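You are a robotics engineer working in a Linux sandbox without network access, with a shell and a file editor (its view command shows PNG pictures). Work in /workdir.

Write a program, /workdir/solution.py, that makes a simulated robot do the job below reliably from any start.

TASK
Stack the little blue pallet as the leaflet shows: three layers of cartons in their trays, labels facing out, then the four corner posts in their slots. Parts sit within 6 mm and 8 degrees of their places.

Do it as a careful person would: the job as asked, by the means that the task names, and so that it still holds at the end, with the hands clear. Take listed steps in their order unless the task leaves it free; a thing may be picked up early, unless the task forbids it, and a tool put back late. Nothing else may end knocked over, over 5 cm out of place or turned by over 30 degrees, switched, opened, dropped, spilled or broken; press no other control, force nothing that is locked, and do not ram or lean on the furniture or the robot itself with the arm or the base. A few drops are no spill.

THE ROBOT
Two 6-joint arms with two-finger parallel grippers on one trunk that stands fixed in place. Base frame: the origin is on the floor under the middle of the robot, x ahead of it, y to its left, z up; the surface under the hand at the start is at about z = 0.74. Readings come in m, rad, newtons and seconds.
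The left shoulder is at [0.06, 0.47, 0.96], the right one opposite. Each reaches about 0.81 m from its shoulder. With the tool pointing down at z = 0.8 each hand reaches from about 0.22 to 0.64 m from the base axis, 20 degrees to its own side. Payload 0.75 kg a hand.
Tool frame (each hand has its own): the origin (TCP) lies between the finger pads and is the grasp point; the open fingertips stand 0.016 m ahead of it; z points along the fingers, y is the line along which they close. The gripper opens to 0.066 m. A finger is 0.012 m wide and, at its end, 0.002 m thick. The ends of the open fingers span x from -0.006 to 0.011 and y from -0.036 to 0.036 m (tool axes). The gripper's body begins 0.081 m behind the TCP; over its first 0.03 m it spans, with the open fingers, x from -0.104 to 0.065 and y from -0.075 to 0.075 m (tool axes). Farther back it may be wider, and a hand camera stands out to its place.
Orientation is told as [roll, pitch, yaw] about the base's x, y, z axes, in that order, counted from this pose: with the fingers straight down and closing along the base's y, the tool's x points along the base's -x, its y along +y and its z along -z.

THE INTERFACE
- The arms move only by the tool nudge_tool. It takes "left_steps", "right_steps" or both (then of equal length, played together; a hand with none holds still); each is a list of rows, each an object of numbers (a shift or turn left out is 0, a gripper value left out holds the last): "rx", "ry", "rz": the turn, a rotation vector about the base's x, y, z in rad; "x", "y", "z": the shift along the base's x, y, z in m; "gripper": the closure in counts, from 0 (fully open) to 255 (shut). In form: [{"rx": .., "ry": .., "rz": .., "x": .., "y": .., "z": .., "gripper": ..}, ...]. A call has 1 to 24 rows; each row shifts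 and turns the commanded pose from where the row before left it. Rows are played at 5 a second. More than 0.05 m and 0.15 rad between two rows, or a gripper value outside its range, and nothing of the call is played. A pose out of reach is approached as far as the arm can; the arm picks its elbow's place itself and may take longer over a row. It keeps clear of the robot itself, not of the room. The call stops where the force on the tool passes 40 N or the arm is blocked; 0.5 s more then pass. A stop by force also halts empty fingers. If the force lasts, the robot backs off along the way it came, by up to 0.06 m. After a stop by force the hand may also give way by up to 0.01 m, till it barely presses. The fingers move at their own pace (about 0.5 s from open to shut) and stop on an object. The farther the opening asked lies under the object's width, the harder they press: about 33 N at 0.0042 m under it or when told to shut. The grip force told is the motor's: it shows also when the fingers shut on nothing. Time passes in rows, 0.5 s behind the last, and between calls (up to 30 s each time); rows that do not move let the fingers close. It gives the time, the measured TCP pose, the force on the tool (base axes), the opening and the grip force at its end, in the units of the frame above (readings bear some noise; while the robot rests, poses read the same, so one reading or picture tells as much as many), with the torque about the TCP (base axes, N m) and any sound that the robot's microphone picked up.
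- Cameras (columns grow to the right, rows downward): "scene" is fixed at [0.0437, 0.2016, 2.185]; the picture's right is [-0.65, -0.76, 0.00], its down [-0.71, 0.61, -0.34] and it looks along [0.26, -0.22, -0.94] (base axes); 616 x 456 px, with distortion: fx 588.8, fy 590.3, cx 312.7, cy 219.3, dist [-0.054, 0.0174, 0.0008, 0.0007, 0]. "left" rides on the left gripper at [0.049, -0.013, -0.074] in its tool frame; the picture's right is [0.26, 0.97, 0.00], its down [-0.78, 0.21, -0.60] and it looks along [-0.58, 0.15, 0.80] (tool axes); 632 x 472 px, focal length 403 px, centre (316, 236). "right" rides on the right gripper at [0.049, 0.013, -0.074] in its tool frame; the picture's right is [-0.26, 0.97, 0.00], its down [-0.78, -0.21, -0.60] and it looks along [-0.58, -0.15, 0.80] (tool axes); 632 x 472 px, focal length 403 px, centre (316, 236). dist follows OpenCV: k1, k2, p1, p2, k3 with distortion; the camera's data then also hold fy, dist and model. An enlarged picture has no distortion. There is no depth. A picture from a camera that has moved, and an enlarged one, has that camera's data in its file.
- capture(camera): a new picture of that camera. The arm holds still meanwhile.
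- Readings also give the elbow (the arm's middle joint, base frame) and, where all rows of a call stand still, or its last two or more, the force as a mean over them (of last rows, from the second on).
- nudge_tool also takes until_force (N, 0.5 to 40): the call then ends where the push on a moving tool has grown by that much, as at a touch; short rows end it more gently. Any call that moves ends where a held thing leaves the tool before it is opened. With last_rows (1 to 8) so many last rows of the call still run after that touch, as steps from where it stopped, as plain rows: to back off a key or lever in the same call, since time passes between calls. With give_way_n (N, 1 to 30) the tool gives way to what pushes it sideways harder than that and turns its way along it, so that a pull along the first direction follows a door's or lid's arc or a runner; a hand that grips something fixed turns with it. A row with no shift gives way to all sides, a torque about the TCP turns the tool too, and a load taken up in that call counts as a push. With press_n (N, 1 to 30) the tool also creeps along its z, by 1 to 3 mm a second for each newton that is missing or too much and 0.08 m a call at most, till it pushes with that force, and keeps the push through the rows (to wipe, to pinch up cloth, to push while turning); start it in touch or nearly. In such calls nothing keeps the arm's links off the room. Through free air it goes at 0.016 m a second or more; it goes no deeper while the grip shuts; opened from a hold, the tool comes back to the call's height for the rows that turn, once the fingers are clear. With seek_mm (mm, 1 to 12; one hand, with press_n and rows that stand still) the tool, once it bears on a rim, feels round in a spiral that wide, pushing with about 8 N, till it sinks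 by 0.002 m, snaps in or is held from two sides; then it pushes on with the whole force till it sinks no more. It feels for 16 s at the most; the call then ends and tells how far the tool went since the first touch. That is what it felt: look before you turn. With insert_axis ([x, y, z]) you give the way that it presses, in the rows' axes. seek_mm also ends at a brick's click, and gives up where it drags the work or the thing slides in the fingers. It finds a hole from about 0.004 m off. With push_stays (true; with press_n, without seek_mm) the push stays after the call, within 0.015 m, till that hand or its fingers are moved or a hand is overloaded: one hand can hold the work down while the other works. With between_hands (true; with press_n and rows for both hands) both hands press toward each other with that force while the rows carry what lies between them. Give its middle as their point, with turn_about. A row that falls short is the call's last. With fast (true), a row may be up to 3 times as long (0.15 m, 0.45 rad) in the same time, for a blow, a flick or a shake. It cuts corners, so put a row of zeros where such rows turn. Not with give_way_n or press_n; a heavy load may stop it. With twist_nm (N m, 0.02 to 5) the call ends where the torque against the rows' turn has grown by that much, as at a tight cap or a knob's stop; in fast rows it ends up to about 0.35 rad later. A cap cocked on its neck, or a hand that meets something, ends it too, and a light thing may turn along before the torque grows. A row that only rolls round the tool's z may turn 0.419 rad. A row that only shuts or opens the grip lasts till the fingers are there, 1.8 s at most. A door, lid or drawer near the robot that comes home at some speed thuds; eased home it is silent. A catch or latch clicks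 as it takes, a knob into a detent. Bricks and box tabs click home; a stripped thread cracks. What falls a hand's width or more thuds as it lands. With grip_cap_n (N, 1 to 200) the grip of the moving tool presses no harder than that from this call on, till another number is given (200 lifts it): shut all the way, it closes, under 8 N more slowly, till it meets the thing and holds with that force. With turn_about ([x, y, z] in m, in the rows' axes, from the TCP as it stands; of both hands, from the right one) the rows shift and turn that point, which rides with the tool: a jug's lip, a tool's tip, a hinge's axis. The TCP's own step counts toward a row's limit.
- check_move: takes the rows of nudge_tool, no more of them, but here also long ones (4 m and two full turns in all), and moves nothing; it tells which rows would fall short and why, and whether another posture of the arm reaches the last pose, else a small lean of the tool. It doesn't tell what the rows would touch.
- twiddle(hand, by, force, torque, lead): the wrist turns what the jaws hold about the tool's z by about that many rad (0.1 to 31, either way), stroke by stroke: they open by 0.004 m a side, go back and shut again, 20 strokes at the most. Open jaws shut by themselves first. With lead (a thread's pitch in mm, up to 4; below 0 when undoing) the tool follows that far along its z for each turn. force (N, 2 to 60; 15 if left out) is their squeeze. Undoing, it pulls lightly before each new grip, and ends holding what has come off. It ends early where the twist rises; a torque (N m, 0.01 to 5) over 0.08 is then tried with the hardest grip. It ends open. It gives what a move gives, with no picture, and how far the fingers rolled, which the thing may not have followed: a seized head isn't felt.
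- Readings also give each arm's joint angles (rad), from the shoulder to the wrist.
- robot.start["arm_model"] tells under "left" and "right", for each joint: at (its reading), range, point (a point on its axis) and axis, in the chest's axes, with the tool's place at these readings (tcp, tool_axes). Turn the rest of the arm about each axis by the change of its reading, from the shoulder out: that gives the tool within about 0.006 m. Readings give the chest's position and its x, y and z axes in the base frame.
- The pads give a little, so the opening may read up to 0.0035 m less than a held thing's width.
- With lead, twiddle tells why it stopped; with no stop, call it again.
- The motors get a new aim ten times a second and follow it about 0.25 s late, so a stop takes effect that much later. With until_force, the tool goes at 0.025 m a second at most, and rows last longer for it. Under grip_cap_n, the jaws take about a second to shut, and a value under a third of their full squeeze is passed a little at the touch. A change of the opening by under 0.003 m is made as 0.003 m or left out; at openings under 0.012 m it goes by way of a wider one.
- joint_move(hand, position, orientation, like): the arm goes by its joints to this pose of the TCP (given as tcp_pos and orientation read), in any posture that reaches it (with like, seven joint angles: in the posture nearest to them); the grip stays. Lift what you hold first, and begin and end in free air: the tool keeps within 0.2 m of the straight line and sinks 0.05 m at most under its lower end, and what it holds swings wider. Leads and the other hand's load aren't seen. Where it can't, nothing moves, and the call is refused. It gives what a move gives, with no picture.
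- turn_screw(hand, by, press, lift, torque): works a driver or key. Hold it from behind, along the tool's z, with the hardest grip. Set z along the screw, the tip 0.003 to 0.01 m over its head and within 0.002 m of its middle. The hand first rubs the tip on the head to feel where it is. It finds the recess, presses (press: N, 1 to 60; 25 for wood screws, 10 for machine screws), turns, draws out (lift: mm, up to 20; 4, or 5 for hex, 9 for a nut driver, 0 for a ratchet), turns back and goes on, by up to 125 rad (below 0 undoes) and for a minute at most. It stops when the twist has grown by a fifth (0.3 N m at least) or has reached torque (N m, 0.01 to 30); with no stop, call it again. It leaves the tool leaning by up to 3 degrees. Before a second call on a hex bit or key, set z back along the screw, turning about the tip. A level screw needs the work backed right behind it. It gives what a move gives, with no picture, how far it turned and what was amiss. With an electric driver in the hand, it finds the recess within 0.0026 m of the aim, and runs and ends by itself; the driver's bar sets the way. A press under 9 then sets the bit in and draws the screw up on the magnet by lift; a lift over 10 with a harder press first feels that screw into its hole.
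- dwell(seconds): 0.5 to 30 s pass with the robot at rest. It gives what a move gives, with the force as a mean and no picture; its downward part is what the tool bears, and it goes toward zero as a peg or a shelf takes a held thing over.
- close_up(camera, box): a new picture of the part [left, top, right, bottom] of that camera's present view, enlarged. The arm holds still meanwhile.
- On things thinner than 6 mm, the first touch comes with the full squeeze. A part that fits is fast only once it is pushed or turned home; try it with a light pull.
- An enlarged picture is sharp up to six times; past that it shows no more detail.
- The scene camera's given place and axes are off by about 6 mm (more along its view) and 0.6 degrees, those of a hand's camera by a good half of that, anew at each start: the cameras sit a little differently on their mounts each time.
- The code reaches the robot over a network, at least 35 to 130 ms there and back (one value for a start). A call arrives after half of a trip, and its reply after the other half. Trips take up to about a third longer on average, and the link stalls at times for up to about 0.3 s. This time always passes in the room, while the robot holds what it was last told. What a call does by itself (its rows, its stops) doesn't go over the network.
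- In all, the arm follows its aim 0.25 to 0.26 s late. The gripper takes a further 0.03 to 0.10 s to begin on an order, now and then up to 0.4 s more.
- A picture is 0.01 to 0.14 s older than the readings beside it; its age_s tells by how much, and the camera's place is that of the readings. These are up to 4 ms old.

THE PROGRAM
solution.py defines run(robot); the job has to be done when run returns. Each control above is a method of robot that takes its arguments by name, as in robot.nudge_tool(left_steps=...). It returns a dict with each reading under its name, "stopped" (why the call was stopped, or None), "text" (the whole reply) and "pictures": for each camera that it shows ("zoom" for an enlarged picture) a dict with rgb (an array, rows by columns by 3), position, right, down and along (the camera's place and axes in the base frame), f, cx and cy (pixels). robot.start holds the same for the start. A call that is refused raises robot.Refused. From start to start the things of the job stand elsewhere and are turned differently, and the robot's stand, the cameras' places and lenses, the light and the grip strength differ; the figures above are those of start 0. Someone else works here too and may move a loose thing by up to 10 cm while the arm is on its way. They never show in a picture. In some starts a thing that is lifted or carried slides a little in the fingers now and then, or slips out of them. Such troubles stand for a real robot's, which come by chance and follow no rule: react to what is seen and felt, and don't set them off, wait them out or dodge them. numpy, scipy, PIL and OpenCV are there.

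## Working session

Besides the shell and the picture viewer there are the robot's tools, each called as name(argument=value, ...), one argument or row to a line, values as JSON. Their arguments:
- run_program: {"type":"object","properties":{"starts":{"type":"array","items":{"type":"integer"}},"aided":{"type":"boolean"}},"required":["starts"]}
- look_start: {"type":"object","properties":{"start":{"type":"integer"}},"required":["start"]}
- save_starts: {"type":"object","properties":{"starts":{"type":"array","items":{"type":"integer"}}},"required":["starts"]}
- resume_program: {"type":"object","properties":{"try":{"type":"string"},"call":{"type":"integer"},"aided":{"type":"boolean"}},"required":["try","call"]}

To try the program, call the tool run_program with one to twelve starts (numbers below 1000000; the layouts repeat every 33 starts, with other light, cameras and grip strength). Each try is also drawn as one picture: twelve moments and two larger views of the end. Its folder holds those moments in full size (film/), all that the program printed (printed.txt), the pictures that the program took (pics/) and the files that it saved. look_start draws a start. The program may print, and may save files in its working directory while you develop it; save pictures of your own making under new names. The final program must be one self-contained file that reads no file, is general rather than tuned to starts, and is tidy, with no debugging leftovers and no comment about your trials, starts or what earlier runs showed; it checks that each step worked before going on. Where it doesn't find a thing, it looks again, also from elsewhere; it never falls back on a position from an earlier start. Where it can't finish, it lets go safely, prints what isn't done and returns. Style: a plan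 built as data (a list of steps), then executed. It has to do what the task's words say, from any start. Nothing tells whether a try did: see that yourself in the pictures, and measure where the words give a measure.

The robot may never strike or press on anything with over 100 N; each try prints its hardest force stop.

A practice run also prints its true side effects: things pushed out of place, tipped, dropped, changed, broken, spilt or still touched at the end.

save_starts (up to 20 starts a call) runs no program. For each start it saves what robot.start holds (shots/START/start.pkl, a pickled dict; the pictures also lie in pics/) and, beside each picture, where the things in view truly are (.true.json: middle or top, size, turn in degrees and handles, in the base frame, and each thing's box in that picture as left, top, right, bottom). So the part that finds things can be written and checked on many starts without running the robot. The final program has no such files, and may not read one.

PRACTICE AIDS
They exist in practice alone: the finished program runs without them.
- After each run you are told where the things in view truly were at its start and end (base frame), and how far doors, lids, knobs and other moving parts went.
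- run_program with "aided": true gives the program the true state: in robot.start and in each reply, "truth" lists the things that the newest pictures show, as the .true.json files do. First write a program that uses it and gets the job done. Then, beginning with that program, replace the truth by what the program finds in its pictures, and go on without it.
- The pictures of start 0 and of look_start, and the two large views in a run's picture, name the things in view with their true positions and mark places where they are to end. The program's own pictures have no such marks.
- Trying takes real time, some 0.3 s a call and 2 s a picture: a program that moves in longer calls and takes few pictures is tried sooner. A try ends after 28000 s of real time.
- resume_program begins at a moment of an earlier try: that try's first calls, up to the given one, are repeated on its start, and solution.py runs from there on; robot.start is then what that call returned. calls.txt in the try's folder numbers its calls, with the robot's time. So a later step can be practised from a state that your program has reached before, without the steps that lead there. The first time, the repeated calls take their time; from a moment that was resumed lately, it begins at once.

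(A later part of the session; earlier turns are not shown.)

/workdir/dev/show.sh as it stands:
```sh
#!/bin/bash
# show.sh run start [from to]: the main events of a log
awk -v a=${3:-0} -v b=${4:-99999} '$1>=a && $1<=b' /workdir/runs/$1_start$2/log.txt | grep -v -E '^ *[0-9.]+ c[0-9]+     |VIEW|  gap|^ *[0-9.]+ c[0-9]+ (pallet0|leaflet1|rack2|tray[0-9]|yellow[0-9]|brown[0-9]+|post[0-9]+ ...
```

run_program(
  starts=[2200,2202,2205,2210,2220,2211,2214,2217,2223,2226,2229,2207],
  aided=true,
)

```text
start 2200: the program ran to its end; ended at 1276 s after 715 calls; force stops 0; side effects: none; picture: runs/029_start2200/film.png
truly, at the start (base frame, m): model pallet middle [0.499, -0.112, 0.755], turned -96.0 degrees; layer tray middle [0.531, 0.09, 0.747], turned -94.0 degrees; small carton middle [0.31, -0.379, 0.76], turned 12.0 degrees; small carton middle [0.327, -0.174, 0.76], turned 39.0 degrees; small carton middle [0.476, 0.319, 0.76], turned -72.0 degrees; small carton middle [0.326, 0.05, 0.76], turned -35.0 degrees; layer tray middle [0.57, -0.319, 0.747], turned -92.0 degrees; small carton middle [0.683, -0.492, 0.76], turned -32.0 degrees; small carton middle [0.364, -0.564, 0.76], turned 150.0 degrees; small carton middle [0.408, -0.363, 0.76], turned -79.0 degrees; small carton middle [0.537, -0.599, 0.76], turned 72.0 degrees; layer tray middle [0.68, 0.273, 0.747], turned -164.0 degrees; small carton middle [0.416, 0.074, 0.76], turned -87.0 degrees; small carton middle [0.322, 0.153, 0.76], turned -16.0 degrees; small carton middle [0.38, 0.257, 0.76], turned -70.0 degrees; small carton middle [0.346, -0.064, 0.76], turned 133.0 degrees
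truly, at the end (base frame, m): model pallet middle [0.412, -0.142, 0.755], turned -91.0 degrees; layer tray middle [0.414, -0.142, 0.82], turned 179.0 degrees; small carton middle [0.437, -0.097, 0.793], turned 179.0 degrees; small carton middle [0.456, -0.164, 0.879], turned 89.0 degrees; small carton middle [0.367, -0.118, 0.793], turned -91.0 degrees; layer tray middle [0.412, -0.142, 0.777], turned -91.0 degrees; small carton middle [0.394, -0.099, 0.836], turned 179.0 degrees; layer tray middle [0.414, -0.141, 0.863], turned 89.0 degrees; small carton middle [0.275, -0.002, 0.762], turned 3.0 degrees; small carton middle [0.389, -0.184, 0.879], turned -1.0 degrees; small carton middle [0.437, -0.098, 0.879], turned 179.0 degrees; corner post middle [0.56, -0.506, 0.832], turned -103.0 degrees; corner post middle [0.573, -0.448, 0.832], turned -13.0 degrees; corner post middle [0.516, -0.435, 0.832], turned 77.0 degrees; corner post middle [0.502, -0.493, 0.832], turned 167.0 degrees; post holder middle [0.538, -0.471, 0.755], turned -103.0 degrees
Stopped because no hand can take the part. Not done: carton 1 of layer 3, carton 2 of layer 3, carton 3 of layer 3, carton 4 of layer 3, post 1, post 2, post 3, post 4, stand clear.
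worst 2.8 placed 14 | setbacks 12 drops t b b
real 1603 s, cpu 170 s, 210 pictures

start 2202: the program ran to its end; ended at 1435 s after 772 calls; force stops 0; side effects: none; picture: runs/029_start2202/film.png
truly, at the start (base frame, m): model pallet middle [0.565, -0.02, 0.755], turned 103.0 degrees; layer tray middle [0.535, 0.168, 0.747], turned -90.0 degrees; small carton middle [0.402, -0.202, 0.76], turned 180.0 degrees; small carton middle [0.389, -0.002, 0.76], turned 94.0 degrees; small carton middle [0.471, 0.382, 0.76], turned 93.0 degrees; small carton middle [0.335, 0.331, 0.76], turned -18.0 degrees; layer tray middle [0.583, -0.22, 0.747], turned -12.0 degrees; small carton middle [0.427, -0.343, 0.76], turned 104.0 degrees; small carton middle [0.432, -0.539, 0.76], turned 56.0 degrees; small carton middle [0.405, -0.437, 0.76], turned -177.0 degrees; small carton middle [0.328, -0.32, 0.76], turned 38.0 degrees; layer tray middle [0.731, 0.318, 0.747], turned -174.0 degrees; small carton middle [0.403, 0.211, 0.76], turned -93.0 degrees; small carton middle [0.312, 0.224, 0.76], turned -163.0 degrees; small carton middle [0.318, -0.095, 0.76], turned 95.0 degrees; small carton middle [0.345, 0.106, 0.76], turned -123.0 degrees
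truly, at the end (base frame, m): model pallet middle [0.38, -0.075, 0.755], turned 107.0 degrees; layer tray middle [0.381, -0.074, 0.82], turned 107.0 degrees; small carton middle [0.331, -0.065, 0.793], turned -73.0 degrees; small carton middle [0.427, -0.084, 0.879], turned 107.0 degrees; small carton middle [0.39, -0.027, 0.879], turned -163.0 degrees; layer tray middle [0.38, -0.074, 0.777], turned -163.0 degrees; small carton middle [0.348, -0.041, 0.836], turned -164.0 degrees; layer tray middle [0.38, -0.075, 0.863], turned 17.0 degrees; small carton middle [0.332, -0.066, 0.879], turned -73.0 degrees; small carton middle [0.39, -0.026, 0.793], turned -163.0 degrees; small carton middle [0.445, -0.202, 0.76], turned -159.0 degrees; corner post middle [0.604, -0.425, 0.832], turned -80.0 degrees; corner post middle [0.594, -0.367, 0.832], turned 10.0 degrees; corner post middle [0.536, -0.377, 0.832], turned 100.0 degrees; corner post middle [0.546, -0.435, 0.832], turned -170.0 degrees; folded blue t-shirt middle [0.465, 0.835, 0.792], turned -90.0 degrees
Stopped because no hand can take the part. Not done: carton 4 of layer 3, post 1, post 2, post 3, post 4, stand clear.
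worst 2.7 placed 14 | setbacks 14 drops b b b
real 1642 s, cpu 153 s, 240 pictures

start 2205: the program ran to its end; ended at 1982 s after 1134 calls; force stops 0; side effects: none; picture: runs/029_start2205/film.png
truly, at the start (base frame, m): model pallet middle [0.585, -0.033, 0.755], turned -1.0 degrees; layer tray middle [0.605, 0.173, 0.747], turned -169.0 degrees; small carton middle [0.396, -0.177, 0.76], turned -112.0 degrees; small carton middle [0.378, -0.351, 0.76], turned -49.0 degrees; small carton middle [0.421, 0.371, 0.76], turned -66.0 degrees; small carton middle [0.303, 0.421, 0.76], turned 63.0 degrees; layer tray middle [0.57, -0.212, 0.747], turned -90.0 degrees; small carton middle [0.429, -0.477, 0.76], turned 124.0 degrees; small carton middle [0.328, -0.498, 0.76], turned -79.0 degrees; small carton middle [0.402, -0.074, 0.76], turned 23.0 degrees; small carton middle [0.568, -0.502, 0.76], turned 161.0 degrees; layer tray middle [0.602, 0.402, 0.747], turned 102.0 degrees; small carton middle [0.329, 0.153, 0.76], turned -74.0 degrees; small carton middle [0.381, 0.029, 0.76], turned -5.0 degrees; small carton middle [0.411, 0.174, 0.76], turned -87.0 degrees; small carton middle [0.417, 0.281, 0.76], turned -1.0 degrees
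truly, at the end (base frame, m): model pallet middle [0.43, -0.181, 0.755], turned -1.0 degrees; layer tray middle [0.431, -0.18, 0.82], turned -1.0 degrees; small carton middle [0.409, -0.222, 0.793], turned -1.0 degrees; small carton middle [0.456, -0.137, 0.793], turned 179.0 degrees; small carton middle [0.406, -0.223, 0.879], turned -1.0 degrees; small carton middle [0.386, -0.157, 0.879], turned -91.0 degrees; layer tray middle [0.431, -0.181, 0.777], turned -91.0 degrees; layer tray middle [0.43, -0.181, 0.863], turned 179.0 degrees; small carton middle [0.39, -0.155, 0.793], turned -91.0 degrees; small carton middle [0.453, -0.138, 0.879], turned 179.0 degrees; small carton middle [0.473, -0.203, 0.879], turned 89.0 degrees; corner post middle [0.366, -0.115, 0.834], turned 90.0 degrees; corner post middle [0.494, -0.246, 0.834], turned -91.0 degrees; corner post middle [0.496, -0.116, 0.834], turned -1.0 degrees; corner post middle [0.364, -0.244, 0.834], turned 179.0 degrees; folded blue t-shirt middle [0.465, 0.835, 0.792], turned -90.0 degrees
The pallet is stacked.
worst 3.0 placed 19 | setbacks 7 drops t t t
real 2338 s, cpu 172 s, 332 pictures

start 2210: the program ran to its end; ended at 1362 s after 773 calls; force stops 0; side effects: none; picture: runs/029_start2210/film.png
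truly, at the start (base frame, m): model pallet middle [0.575, 0.044, 0.755], turned 9.0 degrees; layer tray middle [0.637, 0.259, 0.747], turned 75.0 degrees; small carton middle [0.373, 0.145, 0.76], turned -91.0 degrees; small carton middle [0.397, 0.013, 0.76], turned -170.0 degrees; small carton middle [0.458, 0.488, 0.76], turned -92.0 degrees; small carton middle [0.447, 0.585, 0.76], turned 7.0 degrees; layer tray middle [0.651, -0.16, 0.747], turned -176.0 degrees; small carton middle [0.506, -0.426, 0.76], turned -132.0 degrees; small carton middle [0.405, -0.419, 0.76], turned 120.0 degrees; small carton middle [0.453, -0.303, 0.76], turned -178.0 degrees; small carton middle [0.435, -0.2, 0.76], turned 98.0 degrees; layer tray middle [0.626, 0.504, 0.747], turned 104.0 degrees; small carton middle [0.476, 0.355, 0.76], turned -87.0 degrees; small carton middle [0.35, 0.38, 0.76], turned -98.0 degrees; small carton middle [0.454, 0.204, 0.76], turned -88.0 degrees; small carton middle [0.352, 0.28, 0.76], turned -23.0 degrees
truly, at the end (base frame, m): model pallet middle [0.386, -0.122, 0.755], turned 0.0 degrees; layer tray middle [0.386, -0.122, 0.82], turned -90.0 degrees; small carton middle [0.364, -0.164, 0.879], turned 0.0 degrees; small carton middle [0.344, -0.097, 0.879], turned -90.0 degrees; layer tray middle [0.387, -0.122, 0.777], turned -90.0 degrees; layer tray middle [0.386, -0.122, 0.863], turned 0.0 degrees; small carton middle [0.41, -0.08, 0.879], turned 180.0 degrees; small carton middle [0.431, -0.145, 0.879], turned 90.0 degrees; corner post middle [0.322, -0.056, 0.834], turned 90.0 degrees; corner post middle [0.45, -0.187, 0.834], turned -90.0 degrees; corner post middle [0.452, -0.057, 0.834], turned 0.0 degrees; corner post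 middle [0.321, -0.186, 0.834], turned 180.0 degrees
The pallet is stacked.
worst 2.7 placed 19 | setbacks 5 drops y t b
real 1576 s, cpu 120 s, 228 pictures

start 2220: the program ran to its end; ended at 1514 s after 872 calls; force stops 0; side effects: none; picture: runs/029_start2220/film.png
truly, at the start (base frame, m): model pallet middle [0.567, -0.092, 0.755], turned -177.0 degrees; layer tray middle [0.624, 0.137, 0.747], turned -76.0 degrees; small carton middle [0.426, -0.023, 0.76], turned 77.0 degrees; small carton middle [0.404, -0.159, 0.76], turned 112.0 degrees; small carton middle [0.479, 0.369, 0.76], turned -96.0 degrees; small carton middle [0.356, 0.334, 0.76], turned 75.0 degrees; layer tray middle [0.588, -0.307, 0.747], turned -75.0 degrees; small carton middle [0.652, -0.498, 0.76], turned 152.0 degrees; small carton middle [0.38, -0.473, 0.76], turned -120.0 degrees; small carton middle [0.457, -0.345, 0.76], turned 98.0 degrees; small carton middle [0.365, -0.365, 0.76], turned 173.0 degrees; layer tray middle [0.626, 0.373, 0.747], turned -94.0 degrees; small carton middle [0.435, 0.193, 0.76], turned -103.0 degrees; small carton middle [0.341, 0.217, 0.76], turned -171.0 degrees; small carton middle [0.333, 0.103, 0.76], turned 76.0 degrees; small carton middle [0.464, 0.078, 0.76], turned 6.0 degrees
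truly, at the end (base frame, m): model pallet middle [0.401, -0.146, 0.755], turned -176.0 degrees; layer tray middle [0.401, -0.145, 0.82], turned 94.0 degrees; small carton middle [0.421, -0.1, 0.793], turned -176.0 degrees; small carton middle [0.359, -0.126, 0.879], turned -86.0 degrees; small carton middle [0.382, -0.191, 0.879], turned 4.0 degrees; layer tray middle [0.401, -0.145, 0.777], turned -176.0 degrees; small carton middle [0.443, -0.119, 0.836], turned 93.0 degrees; small carton middle [0.375, -0.104, 0.836], turned -177.0 degrees; layer tray middle [0.402, -0.146, 0.863], turned 3.0 degrees; small carton middle [0.423, -0.101, 0.879], turned -176.0 degrees; small carton middle [0.446, -0.165, 0.879], turned 93.0 degrees; corner post middle [0.471, -0.206, 0.834], turned -85.0 degrees; corner post middle [0.331, -0.086, 0.834], turned 94.0 degrees; corner post middle [0.461, -0.076, 0.834], turned 94.0 degrees; corner post middle [0.342, -0.215, 0.834], turned -176.0 degrees; folded blue t-shirt middle [0.515, 0.785, 0.792], turned -90.0 degrees
The pallet is stacked.
worst 2.9 placed 19 | setbacks 3 drops b y p
real 1806 s, cpu 139 s, 248 pictures

start 2211: the program did not end by itself; ended at 2623 s after 1344 calls; force stops 0; side effects: pl carton23 on the floor; picture: runs/029_start2211/film.png
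truly, at the start (base frame, m): model pallet middle [0.54, -0.07, 0.755], turned -82.0 degrees; layer tray middle [0.611, 0.117, 0.747], turned -87.0 degrees; small carton middle [0.345, -0.119, 0.76], turned -36.0 degrees; small carton middle [0.387, -0.233, 0.76], turned 163.0 degrees; small carton middle [0.519, 0.348, 0.76], turned 160.0 degrees; small carton middle [0.409, 0.369, 0.76], turned 113.0 degrees; layer tray middle [0.608, -0.282, 0.747], turned -97.0 degrees; small carton middle [0.757, -0.388, 0.76], turned -106.0 degrees; small carton middle [0.372, -0.463, 0.76], turned -20.0 degrees; small carton middle [0.479, -0.249, 0.76], turned 87.0 degrees; small carton middle [0.412, -0.362, 0.76], turned -136.0 degrees; layer tray middle [0.667, 0.344, 0.747], turned -92.0 degrees; small carton middle [0.462, 0.217, 0.76], turned -63.0 degrees; small carton middle [0.34, -0.021, 0.76], turned 6.0 degrees; small carton middle [0.462, 0.09, 0.76], turned -100.0 degrees; small carton middle [0.376, 0.085, 0.76], turned 115.0 degrees
truly, at the end (base frame, m): model pallet middle [0.375, -0.089, 0.755], turned -83.0 degrees; layer tray middle [0.375, -0.092, 0.82], turned 97.0 degrees; small carton middle [0.329, -0.07, 0.793], turned -83.0 degrees; small carton middle [0.419, -0.105, 0.879], turned 97.0 degrees; small carton middle [0.392, -0.041, 0.879], turned -173.0 degrees; layer tray middle [0.374, -0.089, 0.777], turned -83.0 degrees; small carton middle [0.346, -0.051, 0.836], turned -173.0 degrees; small carton middle [0.334, -0.121, 0.836], turned -84.0 degrees; layer tray middle [0.375, -0.089, 0.863], turned 97.0 degrees; small carton middle [0.327, -0.072, 0.879], turned -82.0 degrees; small carton middle [0.357, -0.134, 0.793], turned 7.0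 degrees; corner post middle [0.622, -0.504, 0.832], turned -95.0 degrees; corner post middle [0.628, -0.445, 0.832], turned -5.0 degrees; corner post middle [0.569, -0.44, 0.832], turned 85.0 degrees; corner post middle [0.563, -0.499, 0.832], turned 175.0 degrees; folded blue t-shirt middle [0.515, 0.785, 0.792], turned -90.0 degrees
WATCHDOG

start 2214: the program did not end by itself; ended at 2834 s after 1400 calls; force stops 0; side effects: pl carton03 on the floor; picture: runs/029_start2214/film.png
truly, at the start (base frame, m): model pallet middle [0.472, 0.022, 0.755], turned -89.0 degrees; layer tray middle [0.555, 0.249, 0.747], turned -94.0 degrees; small carton middle [0.426, -0.142, 0.76], turned -83.0 degrees; small carton middle [0.306, -0.123, 0.76], turned -45.0 degrees; small carton middle [0.431, 0.493, 0.76], turned -79.0 degrees; small carton middle [0.326, 0.433, 0.76], turned 96.0 degrees; layer tray middle [0.579, -0.176, 0.747], turned -102.0 degrees; small carton middle [0.663, -0.339, 0.76], turned -170.0 degrees; small carton middle [0.398, -0.391, 0.76], turned -177.0 degrees; small carton middle [0.424, -0.275, 0.76], turned -81.0 degrees; small carton middle [0.298, -0.263, 0.76], turned -81.0 degrees; layer tray middle [0.575, 0.453, 0.747], turned 175.0 degrees; small carton middle [0.399, 0.316, 0.76], turned -91.0 degrees; small carton middle [0.313, 0.035, 0.76], turned -50.0 degrees; small carton middle [0.419, 0.172, 0.76], turned -95.0 degrees; small carton middle [0.324, 0.167, 0.76], turned 117.0 degrees
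truly, at the end (base frame, m): model pallet middle [0.358, -0.1, 0.755], turned -86.0 degrees; layer tray middle [0.357, -0.1, 0.82], turned -176.0 degrees; small carton middle [0.402, -0.118, 0.879], turned 94.0 degrees; small carton middle [0.346, -0.193, 0.022], turned 162.0 degrees; layer tray middle [0.357, -0.1, 0.777], turned 95.0 degrees; small carton middle [0.331, -0.059, 0.836], turned -175.0 degrees; small carton middle [0.315, -0.125, 0.836], turned -86.0 degrees; layer tray middle [0.358, -0.1, 0.863], turned 94.0 degrees; small carton middle [0.378, -0.054, 0.879], turned -175.0 degrees; small carton middle [0.315, -0.081, 0.879], turned -86.0 degrees; corner post middle [0.575, -0.369, 0.832], turned -95.0 degrees; corner post middle [0.58, -0.31, 0.832], turned -5.0 degrees; corner post middle [0.521, -0.305, 0.832], turned 85.0 degrees; corner post middle [0.516, -0.364, 0.832], turned 175.0 degrees; folded blue t-shirt middle [0.465, 0.885, 0.792], turned -90.0 degrees; folded blue t-shirt middle [0.465, 0.88, 0.771], turned -89.0 degrees
WATCHDOG

start 2217: the program ran to its end; ended at 1542 s after 868 calls; force stops 0; side effects: none; picture: runs/029_start2217/film.png
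truly, at the start (base frame, m): model pallet middle [0.583, 0.018, 0.755], turned -81.0 degrees; layer tray middle [0.596, 0.233, 0.747], turned -94.0 degrees; small carton middle [0.404, -0.1, 0.76], turned -112.0 degrees; small carton middle [0.429, -0.214, 0.76], turned 112.0 degrees; small carton middle [0.453, 0.482, 0.76], turned 66.0 degrees; small carton middle [0.36, 0.459, 0.76], turned -99.0 degrees; layer tray middle [0.604, -0.17, 0.747], turned -96.0 degrees; small carton middle [0.46, -0.31, 0.76], turned -12.0 degrees; small carton middle [0.348, -0.404, 0.76], turned 170.0 degrees; small carton middle [0.76, -0.233, 0.76], turned -116.0 degrees; small carton middle [0.73, -0.412, 0.76], turned -158.0 degrees; layer tray middle [0.688, 0.413, 0.747], turned -92.0 degrees; small carton middle [0.496, 0.367, 0.76], turned 84.0 degrees; small carton middle [0.4, 0.019, 0.76], turned 137.0 degrees; small carton middle [0.471, 0.224, 0.76], turned -100.0 degrees; small carton middle [0.375, 0.18, 0.76], turned 156.0 degrees
truly, at the end (base frame, m): model pallet middle [0.404, -0.13, 0.755], turned -78.0 degrees; layer tray middle [0.404, -0.129, 0.82], turned 11.0 degrees; small carton middle [0.355, -0.118, 0.793], turned -78.0 degrees; small carton middle [0.39, -0.175, 0.879], turned 12.0 degrees; small carton middle [0.451, -0.142, 0.879], turned 101.0 degrees; layer tray middle [0.404, -0.13, 0.777], turned -168.0 degrees; small carton middle [0.365, -0.161, 0.836], turned -79.0 degrees; layer tray middle [0.405, -0.128, 0.863], turned -169.0 degrees; small carton middle [0.419, -0.081, 0.879], turned -168.0 degrees; small carton middle [0.36, -0.115, 0.879], turned -79.0 degrees; corner post middle [0.481, -0.181, 0.834], turned -78.0 degrees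; corner post middle [0.454, -0.054, 0.834], turned 12.0 degrees; corner post middle [0.327, -0.08, 0.834], turned 102.0 degrees; corner post middle [0.354, -0.207, 0.834], turned -168.0 degrees; folded blue t-shirt middle [0.515, 0.885, 0.792], turned -90.0 degrees
The pallet is stacked.
worst 3.3 placed 19 | setbacks 4 drops b b y
real 1776 s, cpu 126 s, 252 pictures

start 2223: the program ran to its end; ended at 2529 s after 1286 calls; force stops 0; side effects: none; picture: runs/029_start2223/film.png
truly, at the start (base frame, m): model pallet middle [0.577, -0.054, 0.755], turned 96.0 degrees; layer tray middle [0.644, 0.159, 0.747], turned 1.0 degrees; small carton middle [0.481, -0.579, 0.76], turned 36.0 degrees; small carton middle [0.38, -0.14, 0.76], turned 47.0 degrees; small carton middle [0.453, 0.419, 0.76], turned -6.0 degrees; small carton middle [0.388, 0.326, 0.76], turned 101.0 degrees; layer tray middle [0.587, -0.259, 0.747], turned -77.0 degrees; small carton middle [0.472, -0.472, 0.76], turned -101.0 degrees; small carton middle [0.377, -0.462, 0.76], turned 10.0 degrees; small carton middle [0.443, -0.351, 0.76], turned -86.0 degrees; small carton middle [0.359, -0.276, 0.76], turned -90.0 degrees; layer tray middle [0.736, 0.367, 0.747], turned 18.0 degrees; small carton middle [0.471, 0.148, 0.76], turned 28.0 degrees; small carton middle [0.336, 0.213, 0.76], turned 118.0 degrees; small carton middle [0.421, -0.031, 0.76], turned 16.0 degrees; small carton middle [0.363, 0.079, 0.76], turned 131.0 degrees
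truly, at the end (base frame, m): model pallet middle [0.401, -0.102, 0.755], turned 108.0 degrees; layer tray middle [0.574, -0.218, 0.747], turned -28.0 degrees; small carton middle [0.577, -0.559, 0.76], turned 30.0 degrees; small carton middle [0.585, -0.269, 0.796], turned 148.0 degrees; small carton middle [0.453, 0.419, 0.76], turned -6.0 degrees; small carton middle [0.388, 0.326, 0.76], turned 101.0 degrees; layer tray middle [0.559, -0.255, 0.771], turned -121.0 degrees; small carton middle [0.477, -0.473, 0.76], turned -97.0 degrees; small carton middle [0.377, -0.462, 0.76], turned 10.0 degrees; small carton middle [0.443, -0.351, 0.76], turned -86.0 degrees; small carton middle [0.359, -0.276, 0.76], turned -90.0 degrees; layer tray middle [0.597, -0.222, 0.762], turned 147.0 degrees; small carton middle [0.501, 0.194, 0.76], turned 29.0 degrees; small carton middle [0.336, 0.213, 0.76], turned 118.0 degrees; small carton middle [0.303, 0.043, 0.76], turned -90.0 degrees; small carton middle [0.377, -0.559, 0.76], turned 180.0 degrees
Stopped because something is under the tray. Not done: tray 1, carton 1 of layer 1, carton 2 of layer 1, carton 3 of layer 1, carton 4 of layer 1, tray 2, carton 1 of layer 2, carton 2 of layer 2, carton 3 of layer 2, carton 4 of layer 2, tray 3, carton 1 of layer 3, carton 2 of layer 3, carton 3 of layer 3, carton 4 of layer 3, post 1, post 2, post 3, post 4, stand clear.
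worst  placed 0 | setbacks 16 drops b b t
real 2620 s, cpu 414 s, 463 pictures

start 2226: the program ran to its end; ended at 1706 s after 998 calls; force stops 0; side effects: none; picture: runs/029_start2226/film.png
truly, at the start (base frame, m): model pallet middle [0.591, 0.029, 0.755], turned -103.0 degrees; layer tray middle [0.589, 0.224, 0.747], turned -91.0 degrees; small carton middle [0.455, -0.211, 0.76], turned 66.0 degrees; small carton middle [0.349, -0.151, 0.76], turned -27.0 degrees; small carton middle [0.514, 0.479, 0.76], turned 37.0 degrees; small carton middle [0.398, 0.476, 0.76], turned -73.0 degrees; layer tray middle [0.579, -0.169, 0.747], turned 0.0 degrees; small carton middle [0.466, -0.336, 0.76], turned 135.0 degrees; small carton middle [0.417, -0.449, 0.76], turned 167.0 degrees; small carton middle [0.351, -0.346, 0.76], turned -77.0 degrees; small carton middle [0.351, -0.247, 0.76], turned -20.0 degrees; layer tray middle [0.711, 0.452, 0.747], turned -174.0 degrees; small carton middle [0.426, 0.196, 0.76], turned -144.0 degrees; small carton middle [0.41, 0.367, 0.76], turned -27.0 degrees; small carton middle [0.357, -0.046, 0.76], turned 171.0 degrees; small carton middle [0.369, 0.059, 0.76], turned 3.0 degrees
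truly, at the end (base frame, m): model pallet middle [0.397, -0.119, 0.755], turned -118.0 degrees; layer tray middle [0.399, -0.12, 0.82], turned 61.0 degrees; small carton middle [0.358, -0.146, 0.879], turned -28.0 degrees; small carton middle [0.426, -0.159, 0.879], turned 62.0 degrees; layer tray middle [0.397, -0.119, 0.777], turned 152.0 degrees; layer tray middle [0.399, -0.119, 0.863], turned 62.0 degrees; small carton middle [0.371, -0.077, 0.879], turned -118.0 degrees; small carton middle [0.44, -0.091, 0.879], turned 152.0 degrees; corner post middle [0.485, -0.092, 0.834], turned -28.0 degrees; corner post middle [0.31, -0.146, 0.834], turned 152.0 degrees; corner post middle [0.371, -0.031, 0.834], turned 62.0 degrees; corner post middle [0.424, -0.207, 0.834], turned -118.0 degrees; folded blue t-shirt middle [0.515, 0.885, 0.792], turned -90.0 degrees
The pallet is stacked.
worst 3.0 placed 19 | setbacks 5 drops t b y
real 2064 s, cpu 138 s, 271 pictures

start 2229: the program did not end by itself; ended at 2770 s after 1523 calls; force stops 0; side effects: none; picture: runs/029_start2229/film.png
truly, at the start (base frame, m): model pallet middle [0.524, 0.081, 0.755], turned -87.0 degrees; layer tray middle [0.551, 0.289, 0.747], turned -77.0 degrees; small carton middle [0.428, -0.068, 0.76], turned -81.0 degrees; small carton middle [0.345, -0.048, 0.76], turned 60.0 degrees; small carton middle [0.323, 0.535, 0.76], turned 92.0 degrees; small carton middle [0.356, 0.441, 0.76], turned 175.0 degrees; layer tray middle [0.577, -0.121, 0.747], turned 140.0 degrees; small carton middle [0.716, -0.306, 0.76], turned 106.0 degrees; small carton middle [0.306, -0.192, 0.76], turned -107.0 degrees; small carton middle [0.525, -0.442, 0.76],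 turned -122.0 degrees; small carton middle [0.402, -0.202, 0.76], turned 124.0 degrees; layer tray middle [0.539, 0.534, 0.747], turned 160.0 degrees; small carton middle [0.395, 0.344, 0.76], turned -97.0 degrees; small carton middle [0.312, 0.351, 0.76], turned 68.0 degrees; small carton middle [0.373, 0.187, 0.76], turned -12.0 degrees; small carton middle [0.347, 0.066, 0.76], turned 10.0 degrees
truly, at the end (base frame, m): model pallet middle [0.355, -0.085, 0.755], turned -70.0 degrees; layer tray middle [0.355, -0.085, 0.82], turned -70.0 degrees; small carton middle [0.307, -0.076, 0.793], turned -70.0 degrees; small carton middle [0.364, -0.033, 0.793], turned -160.0 degrees; small carton middle [0.349, -0.132, 0.879], turned 20.0 degrees; small carton middle [0.405, -0.089, 0.879], turned 110.0 degrees; layer tray middle [0.356, -0.084, 0.777], turned 110.0 degrees; small carton middle [0.319, -0.052, 0.836], turned -160.0 degrees; small carton middle [0.389, -0.048, 0.836], turned 110.0 degrees; layer tray middle [0.355, -0.084, 0.863], turned 110.0 degrees; small carton middle [0.307, -0.078, 0.879], turned -70.0 degrees; small carton middle [0.361, -0.035, 0.879], turned -159.0 degrees; corner post middle [0.438, -0.124, 0.834], turned 20.0 degrees; corner post middle [0.545, -0.266, 0.781], turned -82.0 degrees; corner post middle [0.273, -0.046, 0.834], turned 110.0 degrees; corner post middle [0.316, -0.169, 0.834], turned -161.0 degrees
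WATCHDOG

start 2207: the program ran to its end; ended at 1511 s after 930 calls; force stops 0; side effects: none; picture: runs/029_start2207/film.png
truly, at the start (base frame, m): model pallet middle [0.524, -0.018, 0.755], turned -87.0 degrees; layer tray middle [0.534, 0.18, 0.747], turned -75.0 degrees; small carton middle [0.434, -0.181, 0.76], turned -71.0 degrees; small carton middle [0.35, -0.193, 0.76], turned 102.0 degrees; small carton middle [0.454, 0.365, 0.76], turned -77.0 degrees; small carton middle [0.356, 0.386, 0.76], turned -8.0 degrees; layer tray middle [0.564, -0.205, 0.747], turned -86.0 degrees; small carton middle [0.39, -0.468, 0.76], turned 117.0 degrees; small carton middle [0.306, -0.403, 0.76], turned 82.0 degrees; small carton middle [0.668, -0.505, 0.76], turned 106.0 degrees; small carton middle [0.432, -0.303, 0.76], turned -87.0 degrees; layer tray middle [0.652, 0.393, 0.747], turned 5.0 degrees; small carton middle [0.344, -0.032, 0.76], turned -107.0 degrees; small carton middle [0.332, 0.263, 0.76], turned -75.0 degrees; small carton middle [0.406, 0.177, 0.76], turned -96.0 degrees; small carton middle [0.314, 0.083, 0.76], turned -132.0 degrees
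truly, at the end (base frame, m): model pallet middle [0.356, -0.072, 0.755], turned -81.0 degrees; layer tray middle [0.355, -0.074, 0.82], turned 10.0 degrees; small carton middle [0.309, -0.056, 0.793], turned -80.0 degrees; small carton middle [0.404, -0.086, 0.879], turned 99.0 degrees; small carton middle [0.342, -0.117, 0.879], turned 9.0 degrees; layer tray middle [0.356, -0.072, 0.777], turned -81.0 degrees; small carton middle [0.394, -0.044, 0.836], turned 99.0 degrees; small carton middle [0.325, -0.036, 0.836], turned -171.0 degrees; small carton middle [0.317, -0.104, 0.836], turned -81.0 degrees; layer tray middle [0.356, -0.072, 0.863], turned 99.0 degrees; small carton middle [0.341, -0.117, 0.793], turned 10.0 degrees; small carton middle [0.372, -0.026, 0.879], turned -170.0 degrees; small carton middle [0.31, -0.057, 0.879], turned -81.0 degrees; small carton middle [0.371, -0.025, 0.793], turned -170.0 degrees; corner post middle [0.409, 0.002, 0.834], turned 9.0 degrees; corner post middle [0.43, -0.126, 0.834], turned -81.0 degrees
The pallet is stacked.
worst 3.4 placed 19 | setbacks 4 drops b t b
real 1795 s, cpu 145 s, 265 pictures
```

```bash
cd /workdir; for s in 2200 2202 2205 2210 2220 2211 2214 2217 2223 2226 2229 2207; do echo == $s; grep -E "DROP|TRACKED|SETBACK|STOPPED" runs/029_start$s/log.txt | grep -v "forced slip" | cut -c1-140 | awk '{k=$0; sub(/^ *[0-9.]+ c[0-9]+ /,"",k); if (k!=p) print; p=k}' | head -14; done
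```

```text
== 2200
 165.1 c85 DROP tray4 [ 0.41 -0.14  0.82]
 197.2 c99 TRACKED tray4 st1 at [ 0.41 -0.14  0.78] up [ 0. -0.  1.] lab 0.0/0.0 | true layer tr off 6 tilt 0
 277.2 c148 DROP brown16 [ 0.35 -0.01  0.84]
 309.1 c162 TRACKED brown16 st0 at [ 0.35 -0.01  0.76] up [ 0. -0.  1.] lab 0.0/0.0 | true small ca off 4 tilt 0
 401.6 c222 DROP brown12 [ 0.37 -0.09  0.9 ]
 431.0 c236 TRACKED brown12 st2 at [ 0.27 -0.    0.76] up [ 0. -1. -0.] lab -2.0/2.0 | true small ca off 5 tilt 90
 877.6 c507 STOPPED stopped in row 7 (left hand): the held thing left the tool; the commanded pose is now the measured one clock: 877.6
 877.6 c507 SETBACK the left arm was stopped: stopped in row 7 (left hand): the held thing left the tool; the commanded pose is now the meas
 910.8 c521 TRACKED brown17 st0 at [0.32 0.14 0.76] up [-0.  0.  1.] lab 0.0/0.0 | true small ca off 5 tilt 0
1218.3 c689 SETBACK no hand can take the part
== 2202
 147.3 c75 DROP brown15 [ 0.48 -0.19  0.93]
 174.6 c87 TRACKED brown15 LOST st0
 238.2 c114 TRACKED brown15 st3 at [ 0.56 -0.17  0.77] up [-0.18  0.02  0.98] lab 0.0/0.0 | true small ca off 8 tilt 171
 416.7 c217 DROP brown12 [ 0.38 -0.11  0.92]
 448.1 c231 TRACKED brown12 st0 at [ 0.44 -0.2   0.76] up [-0. -0.  1.] lab 0.0/0.0 | true small ca off 6 tilt 180
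 509.4 c268 STOPPED stopped in row 7 (right hand): the held thing left the tool; the commanded pose is now the measured one clock: 509.4
 509.4 c268 SETBACK the right arm was stopped: stopped in row 7 (right hand): the held thing left the tool; the commanded pose is now the me
 541.9 c282 TRACKED brown15 st0 at [ 0.34 -0.58  0.76] up [0. 0. 1.] lab 0.0/0.0 | true small ca off 6 tilt 0
 627.1 c325 SETBACK the brown has to be taken in another way
 949.9 c504 STOPPED stopped in row 6 (left hand): the held thing left the tool; the commanded pose is now the measured one clock: 949.9
 949.9 c504 SETBACK the left arm was stopped: stopped in row 6 (left hand): the held thing left the tool; the commanded pose is now the meas
 985.8 c519 TRACKED tray4 st0 at [0.36 0.14 0.75] up [0. 0. 1.] lab 0.0/0.0 | true layer tr off 8 tilt 0
1247.3 c673 DROP brown16 [0.4  0.21 0.81]
1278.6 c687 TRACKED brown16 st0 at [0.4  0.21 0.76] up [-0. -0.  1.] lab 0.0/0.0 | true small ca off 8 tilt 0
== 2205
 429.4 c238 DROP tray5 [0.35 0.01 0.84]
 460.8 c253 TRACKED tray5 st0 at [0.35 0.01 0.75] up [ 0. -0.  1.] lab 0.0/0.0 | true layer tr off 5 tilt 0
 487.8 c267 DROP tray5 [ 0.42 -0.04  0.86]
 521.0 c281 TRACKED tray5 st1 at [ 0.42 -0.03  0.78] up [-0.35 -0.2   0.92] lab 0.0/0.0 | true layer tr off 6 tilt 24
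 579.2 c312 DROP tray5 [0.37 0.01 0.84]
 612.2 c327 TRACKED tray5 st0 at [0.37 0.01 0.75] up [-0.  0.  1.] lab 0.0/0.0 | true layer tr off 6 tilt 0
 788.1 c436 SETBACK the tray is not where it should be
1230.0 c698 STOPPED stopped in row 5 (right hand): the held thing left the tool; the commanded pose is now the measured one clock: 1230.0
1230.0 c698 SETBACK the right arm was stopped: stopped in row 5 (right hand): the held thing left the tool; the commanded pose is now the me
1263.7 c713 TRACKED yellow9 st0 at [ 0.59 -0.58  0.76] up [-0.  0.  1.] lab 0.0/0.0 | true small ca off 8 tilt 0
1677.2 c951 SETBACK the fingers do not get round the post
1699.9 c965 SETBACK the post is not where it should be
1751.6 c994 TRACKED post21 st2 at [ 0.67 -0.42  0.83] up [-0.13 -0.    0.99] lab 0.0/0.0 | true small ca off 294 tilt 0
== 2210
  75.4 c39 DROP yellow7 [ 0.33 -0.31  0.82]
 108.0 c53 TRACKED yellow7 st0 at [ 0.33 -0.31  0.76] up [ 0. -0.  1.] lab 0.0/0.0 | true small ca off 2 tilt 0
 178.0 c87 SETBACK the tray has to be taken in another way
 199.9 c100 DROP tray3 [ 0.41 -0.09  0.87]
 231.0 c114 TRACKED tray3 st1 at [ 0.41 -0.07  0.78] up [0. 0. 1.] lab 0.0/0.0 | true layer tr off 3 tilt 0
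 305.0 c161 DROP brown10 [ 0.56 -0.48  0.92]
 333.6 c174 TRACKED brown10 LOST st0
 401.5 c211 SETBACK the brown has to be taken in another way
== 2220
 352.1 c195 DROP brown10 [ 0.35 -0.05  0.88]
 385.4 c209 TRACKED brown10 st3 at [ 0.35 -0.04  0.78] up [-0.56  0.    0.83] lab 0.0/0.0 | true small ca off 4 tilt 34
 629.6 c350 DROP yellow6 [ 0.42 -0.38  0.88]
 662.7 c365 TRACKED yellow6 st0 at [ 0.42 -0.38  0.76] up [-0.  0.  1.] lab 0.0/0.0 | true small ca off 6 tilt 0
1211.4 c681 DROP post19 [ 0.52 -0.42  0.9 ]
1243.5 c695 TRACKED post19 st1 at [ 0.52 -0.31  0.75] up [-1.  0.  0.] lab 0.0/0.0 | true small ca off 168 tilt 0
== 2211
 124.2 c64 SETBACK the pallet is not where it should be
 363.5 c204 DROP brown12 [0.32 0.03 0.87]
 399.4 c220 TRACKED brown12 st3 at [ 0.4  -0.04  0.81] up [-0.2   0.1   0.97] lab 0.0/0.0 | true small ca off 15 tilt 0
 459.8 c246 TRACKED brown12 LOST st0
 775.4 c417 STOPPED stopped in row 5 (right hand): the held thing left the tool; the commanded pose is now the measured one clock: 775.4
 775.4 c417 SETBACK the right arm was stopped: stopped in row 5 (right hand): the held thing left the tool; the commanded pose is now the me
 806.3 c432 TRACKED yellow8 st0 at [ 0.41 -0.36  0.76] up [0. 0. 1.] lab 0.0/0.0 | true small ca off 4 tilt 0
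 962.1 c520 DROP yellow6 [ 0.34 -0.04  0.89]
 993.9 c535 TRACKED yellow6 st3 at [ 0.34 -0.04  0.85] up [ 0.01 -0.    1.  ] lab 0.0/0.0 | true small ca off 5 tilt 0
1023.8 c549 DROP yellow6 [ 0.35 -0.07  0.91]
1051.0 c562 TRACKED yellow6 LOST st0
1125.4 c592 TRACKED yellow6 st3 at [ 0.35 -0.04  0.84] up [-0.02 -0.92  0.38] lab 2.0/0.0 | true small ca off 5 tilt 67
1150.5 c602 TRACKED brown12 LOST st0
1800.9 c934 SETBACK no brown is to be found
== 2214
 491.4 c254 DROP tray3 [0.5  0.01 0.85]
 527.1 c269 TRACKED tray3 st1 at [0.51 0.01 0.76] up [ 0.06 -0.17  0.98] lab 0.0/0.0 | true layer tr off 4 tilt 10
 738.9 c389 SETBACK a pose is out of the right arm's reach
1039.4 c552 STOPPED stopped in row 7 (left hand): the held thing left the tool; the commanded pose is now the measured one clock: 1039.4
1039.4 c552 SETBACK the left arm was stopped: stopped in row 7 (left hand): the held thing left the tool; the commanded pose is now the meas
1073.0 c567 TRACKED brown11 st0 at [0.33 0.43 0.76] up [-0.  0.  1.] lab 0.0/0.0 | true small ca off 7 tilt 0
1145.3 c603 DROP brown11 [0.3  0.02 0.93]
1181.1 c617 TRACKED brown11 st2 at [0.28 0.05 0.76] up [ 0.  1. -0.] lab -2.0/0.0 | true small ca off 5 tilt 90
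1252.9 c652 DROP brown11 [0.32 0.06 0.95]
1280.0 c664 TRACKED brown11 LOST st0
1448.7 c743 STOPPED stopped in row 7 (left hand): the held thing left the tool; the commanded pose is now the measured one clock: 1448.7
1448.7 c743 SETBACK the left arm was stopped: stopped in row 7 (left hand): the held thing left the tool; the commanded pose is now the meas
1482.1 c757 TRACKED brown14 st0 at [0.42 0.49 0.76] up [-0.  0.  1.] lab 0.0/0.0 | true small ca off 8 tilt 0
1637.7 c828 TRACKED brown11 LOST st0
== 2217
 139.9 c73 DROP brown16 [ 0.49 -0.08  0.88]
 172.5 c87 TRACKED brown16 st0 at [ 0.49 -0.08  0.76] up [-0. -0.  1.] lab 0.0/0.0 | true small ca off 4 tilt 0
 371.5 c206 DROP brown16 [ 0.51 -0.41  0.97]
 404.8 c220 TRACKED brown16 st0 at [ 0.52 -0.42  0.76] up [-0. -0.  1.] lab 0.0/0.0 | true small ca off 3 tilt 0
 631.9 c351 DROP yellow9 [ 0.38 -0.37  0.84]
 664.1 c366 TRACKED yellow9 st0 at [ 0.38 -0.37  0.76] up [-0. -0.  1.] lab 0.0/0.0 | true small ca off 3 tilt 0
 890.2 c498 SETBACK a pose is out of the right arm's reach
== 2223
 202.5 c110 DROP brown11 [ 0.41 -0.49  0.83]
 237.0 c125 TRACKED brown11 st3 at [ 0.41 -0.51  0.78] up [0.5  0.01 0.87] lab 0.0/0.0 | true small ca off 5 tilt 31
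 424.1 c235 DROP brown17 [0.32 0.02 0.87]
 456.1 c249 TRACKED brown17 st0 at [0.32 0.01 0.76] up [-0. -0.  1.] lab 0.0/0.0 | true small ca off 4 tilt 0
 594.5 c320 DROP tray3 [ 0.39 -0.12  0.86]
 621.6 c333 TRACKED tray3 LOST st0
 723.7 c383 TRACKED brown11 LOST st0
 748.6 c393 TRACKED brown13 LOST st0
 774.1 c403 TRACKED brown14 LOST st0
 803.5 c414 TRACKED brown17 LOST st0
 966.4 c502 SETBACK something is under the tray
1111.5 c591 TRACKED tray3 LOST st0
1136.0 c601 TRACKED tray4 LOST st0
1169.2 c615 TRACKED brown11 st3 at [ 0.34 -0.11  0.79] up [ 0.01 -0.01  1.  ] lab 0.0/0.0 | true small ca off 3 tilt 0
== 2226
 220.3 c119 DROP tray3 [ 0.56 -0.4   0.95]
 253.0 c133 TRACKED tray3 st0 at [ 0.56 -0.4   0.75] up [0. 0. 1.] lab 0.0/0.0 | true layer tr off 5 tilt 0
 380.0 c216 DROP brown13 [ 0.5  -0.17  0.85]
 412.1 c230 TRACKED brown13 st0 at [ 0.51 -0.17  0.76] up [ 0. -0.  1.] lab 0.0/0.0 | true small ca off 5 tilt 0
 727.4 c417 DROP yellow8 [ 0.39 -0.22  0.93]
 760.3 c432 TRACKED yellow8 st0 at [ 0.35 -0.31  0.76] up [-0. -0.  1.] lab 0.0/0.0 | true small ca off 5 tilt 180
1487.8 c871 SETBACK the fingers do not get round the post
1563.0 c909 SETBACK the post cannot be lined up with its slot
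== 2229
 695.4 c385 STOPPED stopped in row 6 (right hand): the held thing left the tool; the commanded pose is now the measured one clock: 695.4
 695.4 c385 SETBACK the right arm was stopped: stopped in row 6 (right hand): the held thing left the tool; the commanded pose is now the me
 723.5 c398 TRACKED yellow7 LOST st0
 756.8 c413 STOPPED stopped in row 7 (right hand): the held thing left the tool; the commanded pose is now the measured one clock: 756.8
 756.8 c413 SETBACK the right arm was stopped: stopped in row 7 (right hand): the held thing left the tool; the commanded pose is now the me
 785.9 c427 TRACKED yellow7 LOST st0
1033.0 c568 DROP tray5 [0.39 0.1  0.89]
1067.2 c583 TRACKED tray5 st0 at [0.39 0.1  0.75] up [0. 0. 1.] lab 0.0/0.0 | true layer tr off 3 tilt 0
1501.7 c826 DROP post18 [ 0.47 -0.23  0.94]
1529.4 c838 TRACKED post18 LOST st0
1681.0 c921 SETBACK the post cannot be lined up with its slot
1763.3 c971 DROP post21 [ 0.5  -0.17  0.91]
1800.6 c986 TRACKED post21 st1 at [ 0.6  -0.14  0.75] up [-1. -0.  0.] lab 0.0/0.0 | true small ca off 204 tilt 0
1919.4 c1056 TRACKED post18 LOST st0
== 2207
  84.1 c36 SETBACK the brown has to be taken in another way
 305.4 c177 DROP brown16 [ 0.45 -0.13  0.85]
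 336.3 c191 TRACKED brown16 st2 at [ 0.44 -0.19  0.76] up [-0.  1. -0.] lab 2.0/2.0 | true small ca off 10 tilt 90
 504.9 c294 DROP tray5 [0.53 0.05 0.87]
 538.7 c309 TRACKED tray5 st0 at [0.53 0.05 0.75] up [ 0. -0.  1.] lab 0.0/0.0 | true layer tr off 9 tilt 0
 994.8 c606 DROP brown13 [0.3  0.1  0.81]
1027.8 c620 TRACKED brown13 st0 at [0.3  0.1  0.76] up [-0. -0.  1.] lab 0.0/0.0 | true small ca off 6 tilt 0
```

```bash
cd /workdir && W=130 dev/show.sh 029 2223 560 1000 | head -50; V=$(grep VIEW runs/029_start2223/log.txt | awk '$1>=595 && $1<=621.6 {printf "%s,",$4}'); echo $V; python tmp/find.py 029_start2223 3 "($V)[:4]"
```

```text
 567.6 c305   released tray3 [-0.44 -0.43 -0.23  0.07 -0.03  0.08]
 567.6 c306 PICK right tray3 [0.53 0.02] tilt 24 
 594.5 c320 DROP tray3 [ 0.39 -0.12  0.86]
 594.5 c320 SETBACK the right arm was stopped: forced slip
 595.3 c321 LOSE tray3
 596.3 c322 TRACK tray3
 603.8 c326 LOSE brown12
 621.6 c333   traced 0.13 4 views
 621.6 c333 TRACKED tray3 LOST st0
 626.6 c335 ADOPT brown12 True [0.5 0.2]
 639.9 c341 LOSE brown17
 639.9 c341 LOSE brown11
 639.9 c341 LOSE brown13
 639.9 c341 LOSE brown14
 639.9 c341   stack tray4[0.2 0.  0.3]
 639.9 c342 SEARCH ['tray3', 'brown11', 'brown13', 'brown14', 'brown17']
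 660.9 c357 ADOPT tray3 False [ 0.82 -0.22]
 673.6 c364 TRACK tray3
 695.3 c372   traced 0.38 4 views
 695.3 c372 TRACKED tray3 LOST st0
 695.3 c372 TRACK brown11
 723.7 c383   traced 0.28 4 views
 723.7 c383 TRACKED brown11 LOST st0
 723.7 c383 TRACK brown13
 748.6 c393   traced 0.19 4 views
 748.6 c393 TRACKED brown13 LOST st0
 748.6 c393 TRACK brown14
 774.1 c403   traced 0.26 4 views
 774.1 c403 TRACKED brown14 LOST st0
 774.1 c403 TRACK brown17
 803.5 c414   traced 0.25 4 views
 803.5 c414 TRACKED brown17 LOST st0
 839.0 c432 ADOPT tray3 False [0.83 0.11]
 839.0 c432 ADOPT brown14 False [ 0.8  -0.17]
 899.0 c466 SEARCHED ['tray3', 'brown11', 'brown13', 'brown14', 'brown17']
 899.0 c466 PICK left tray5 [0.74 0.37] tilt 24 
 912.7 c474 SETDOWN [0.41 0.1 ]
 931.7 c484   released tray5 [-3.44  0.46 -0.    0.    0.    0.16]
 931.7 c485 PICK right tray5 [0.41 0.09] tilt 12 
 966.4 c502 SETBACK something is under the tray
 967.4 c503 SETDOWN [ 0.58 -0.23]
 983.1 c512 SETBACK something is under the tray
 984.0 c513 SETDOWN [ 0.58 -0.25]
 998.4 c522 SETBACK something is under the tray
 999.4 c523 SETDOWN [ 0.58 -0.23]
95,96,97,98,
95 8; 96 7; 97 7; 98 7; [ 0.39 -0.12  0.75]
times 1.5559437274932861 0.3790569305419922
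[ 398.98 -121.41  823.52] up [ 0.17 -0.07  0.98] low 801.484061998587 stance 1
[ 388.09 -117.26  817.77] up [-0.01 -0.01  1.  ] low 811.3548859318608 stance 1
share 0.8533649523573573
```

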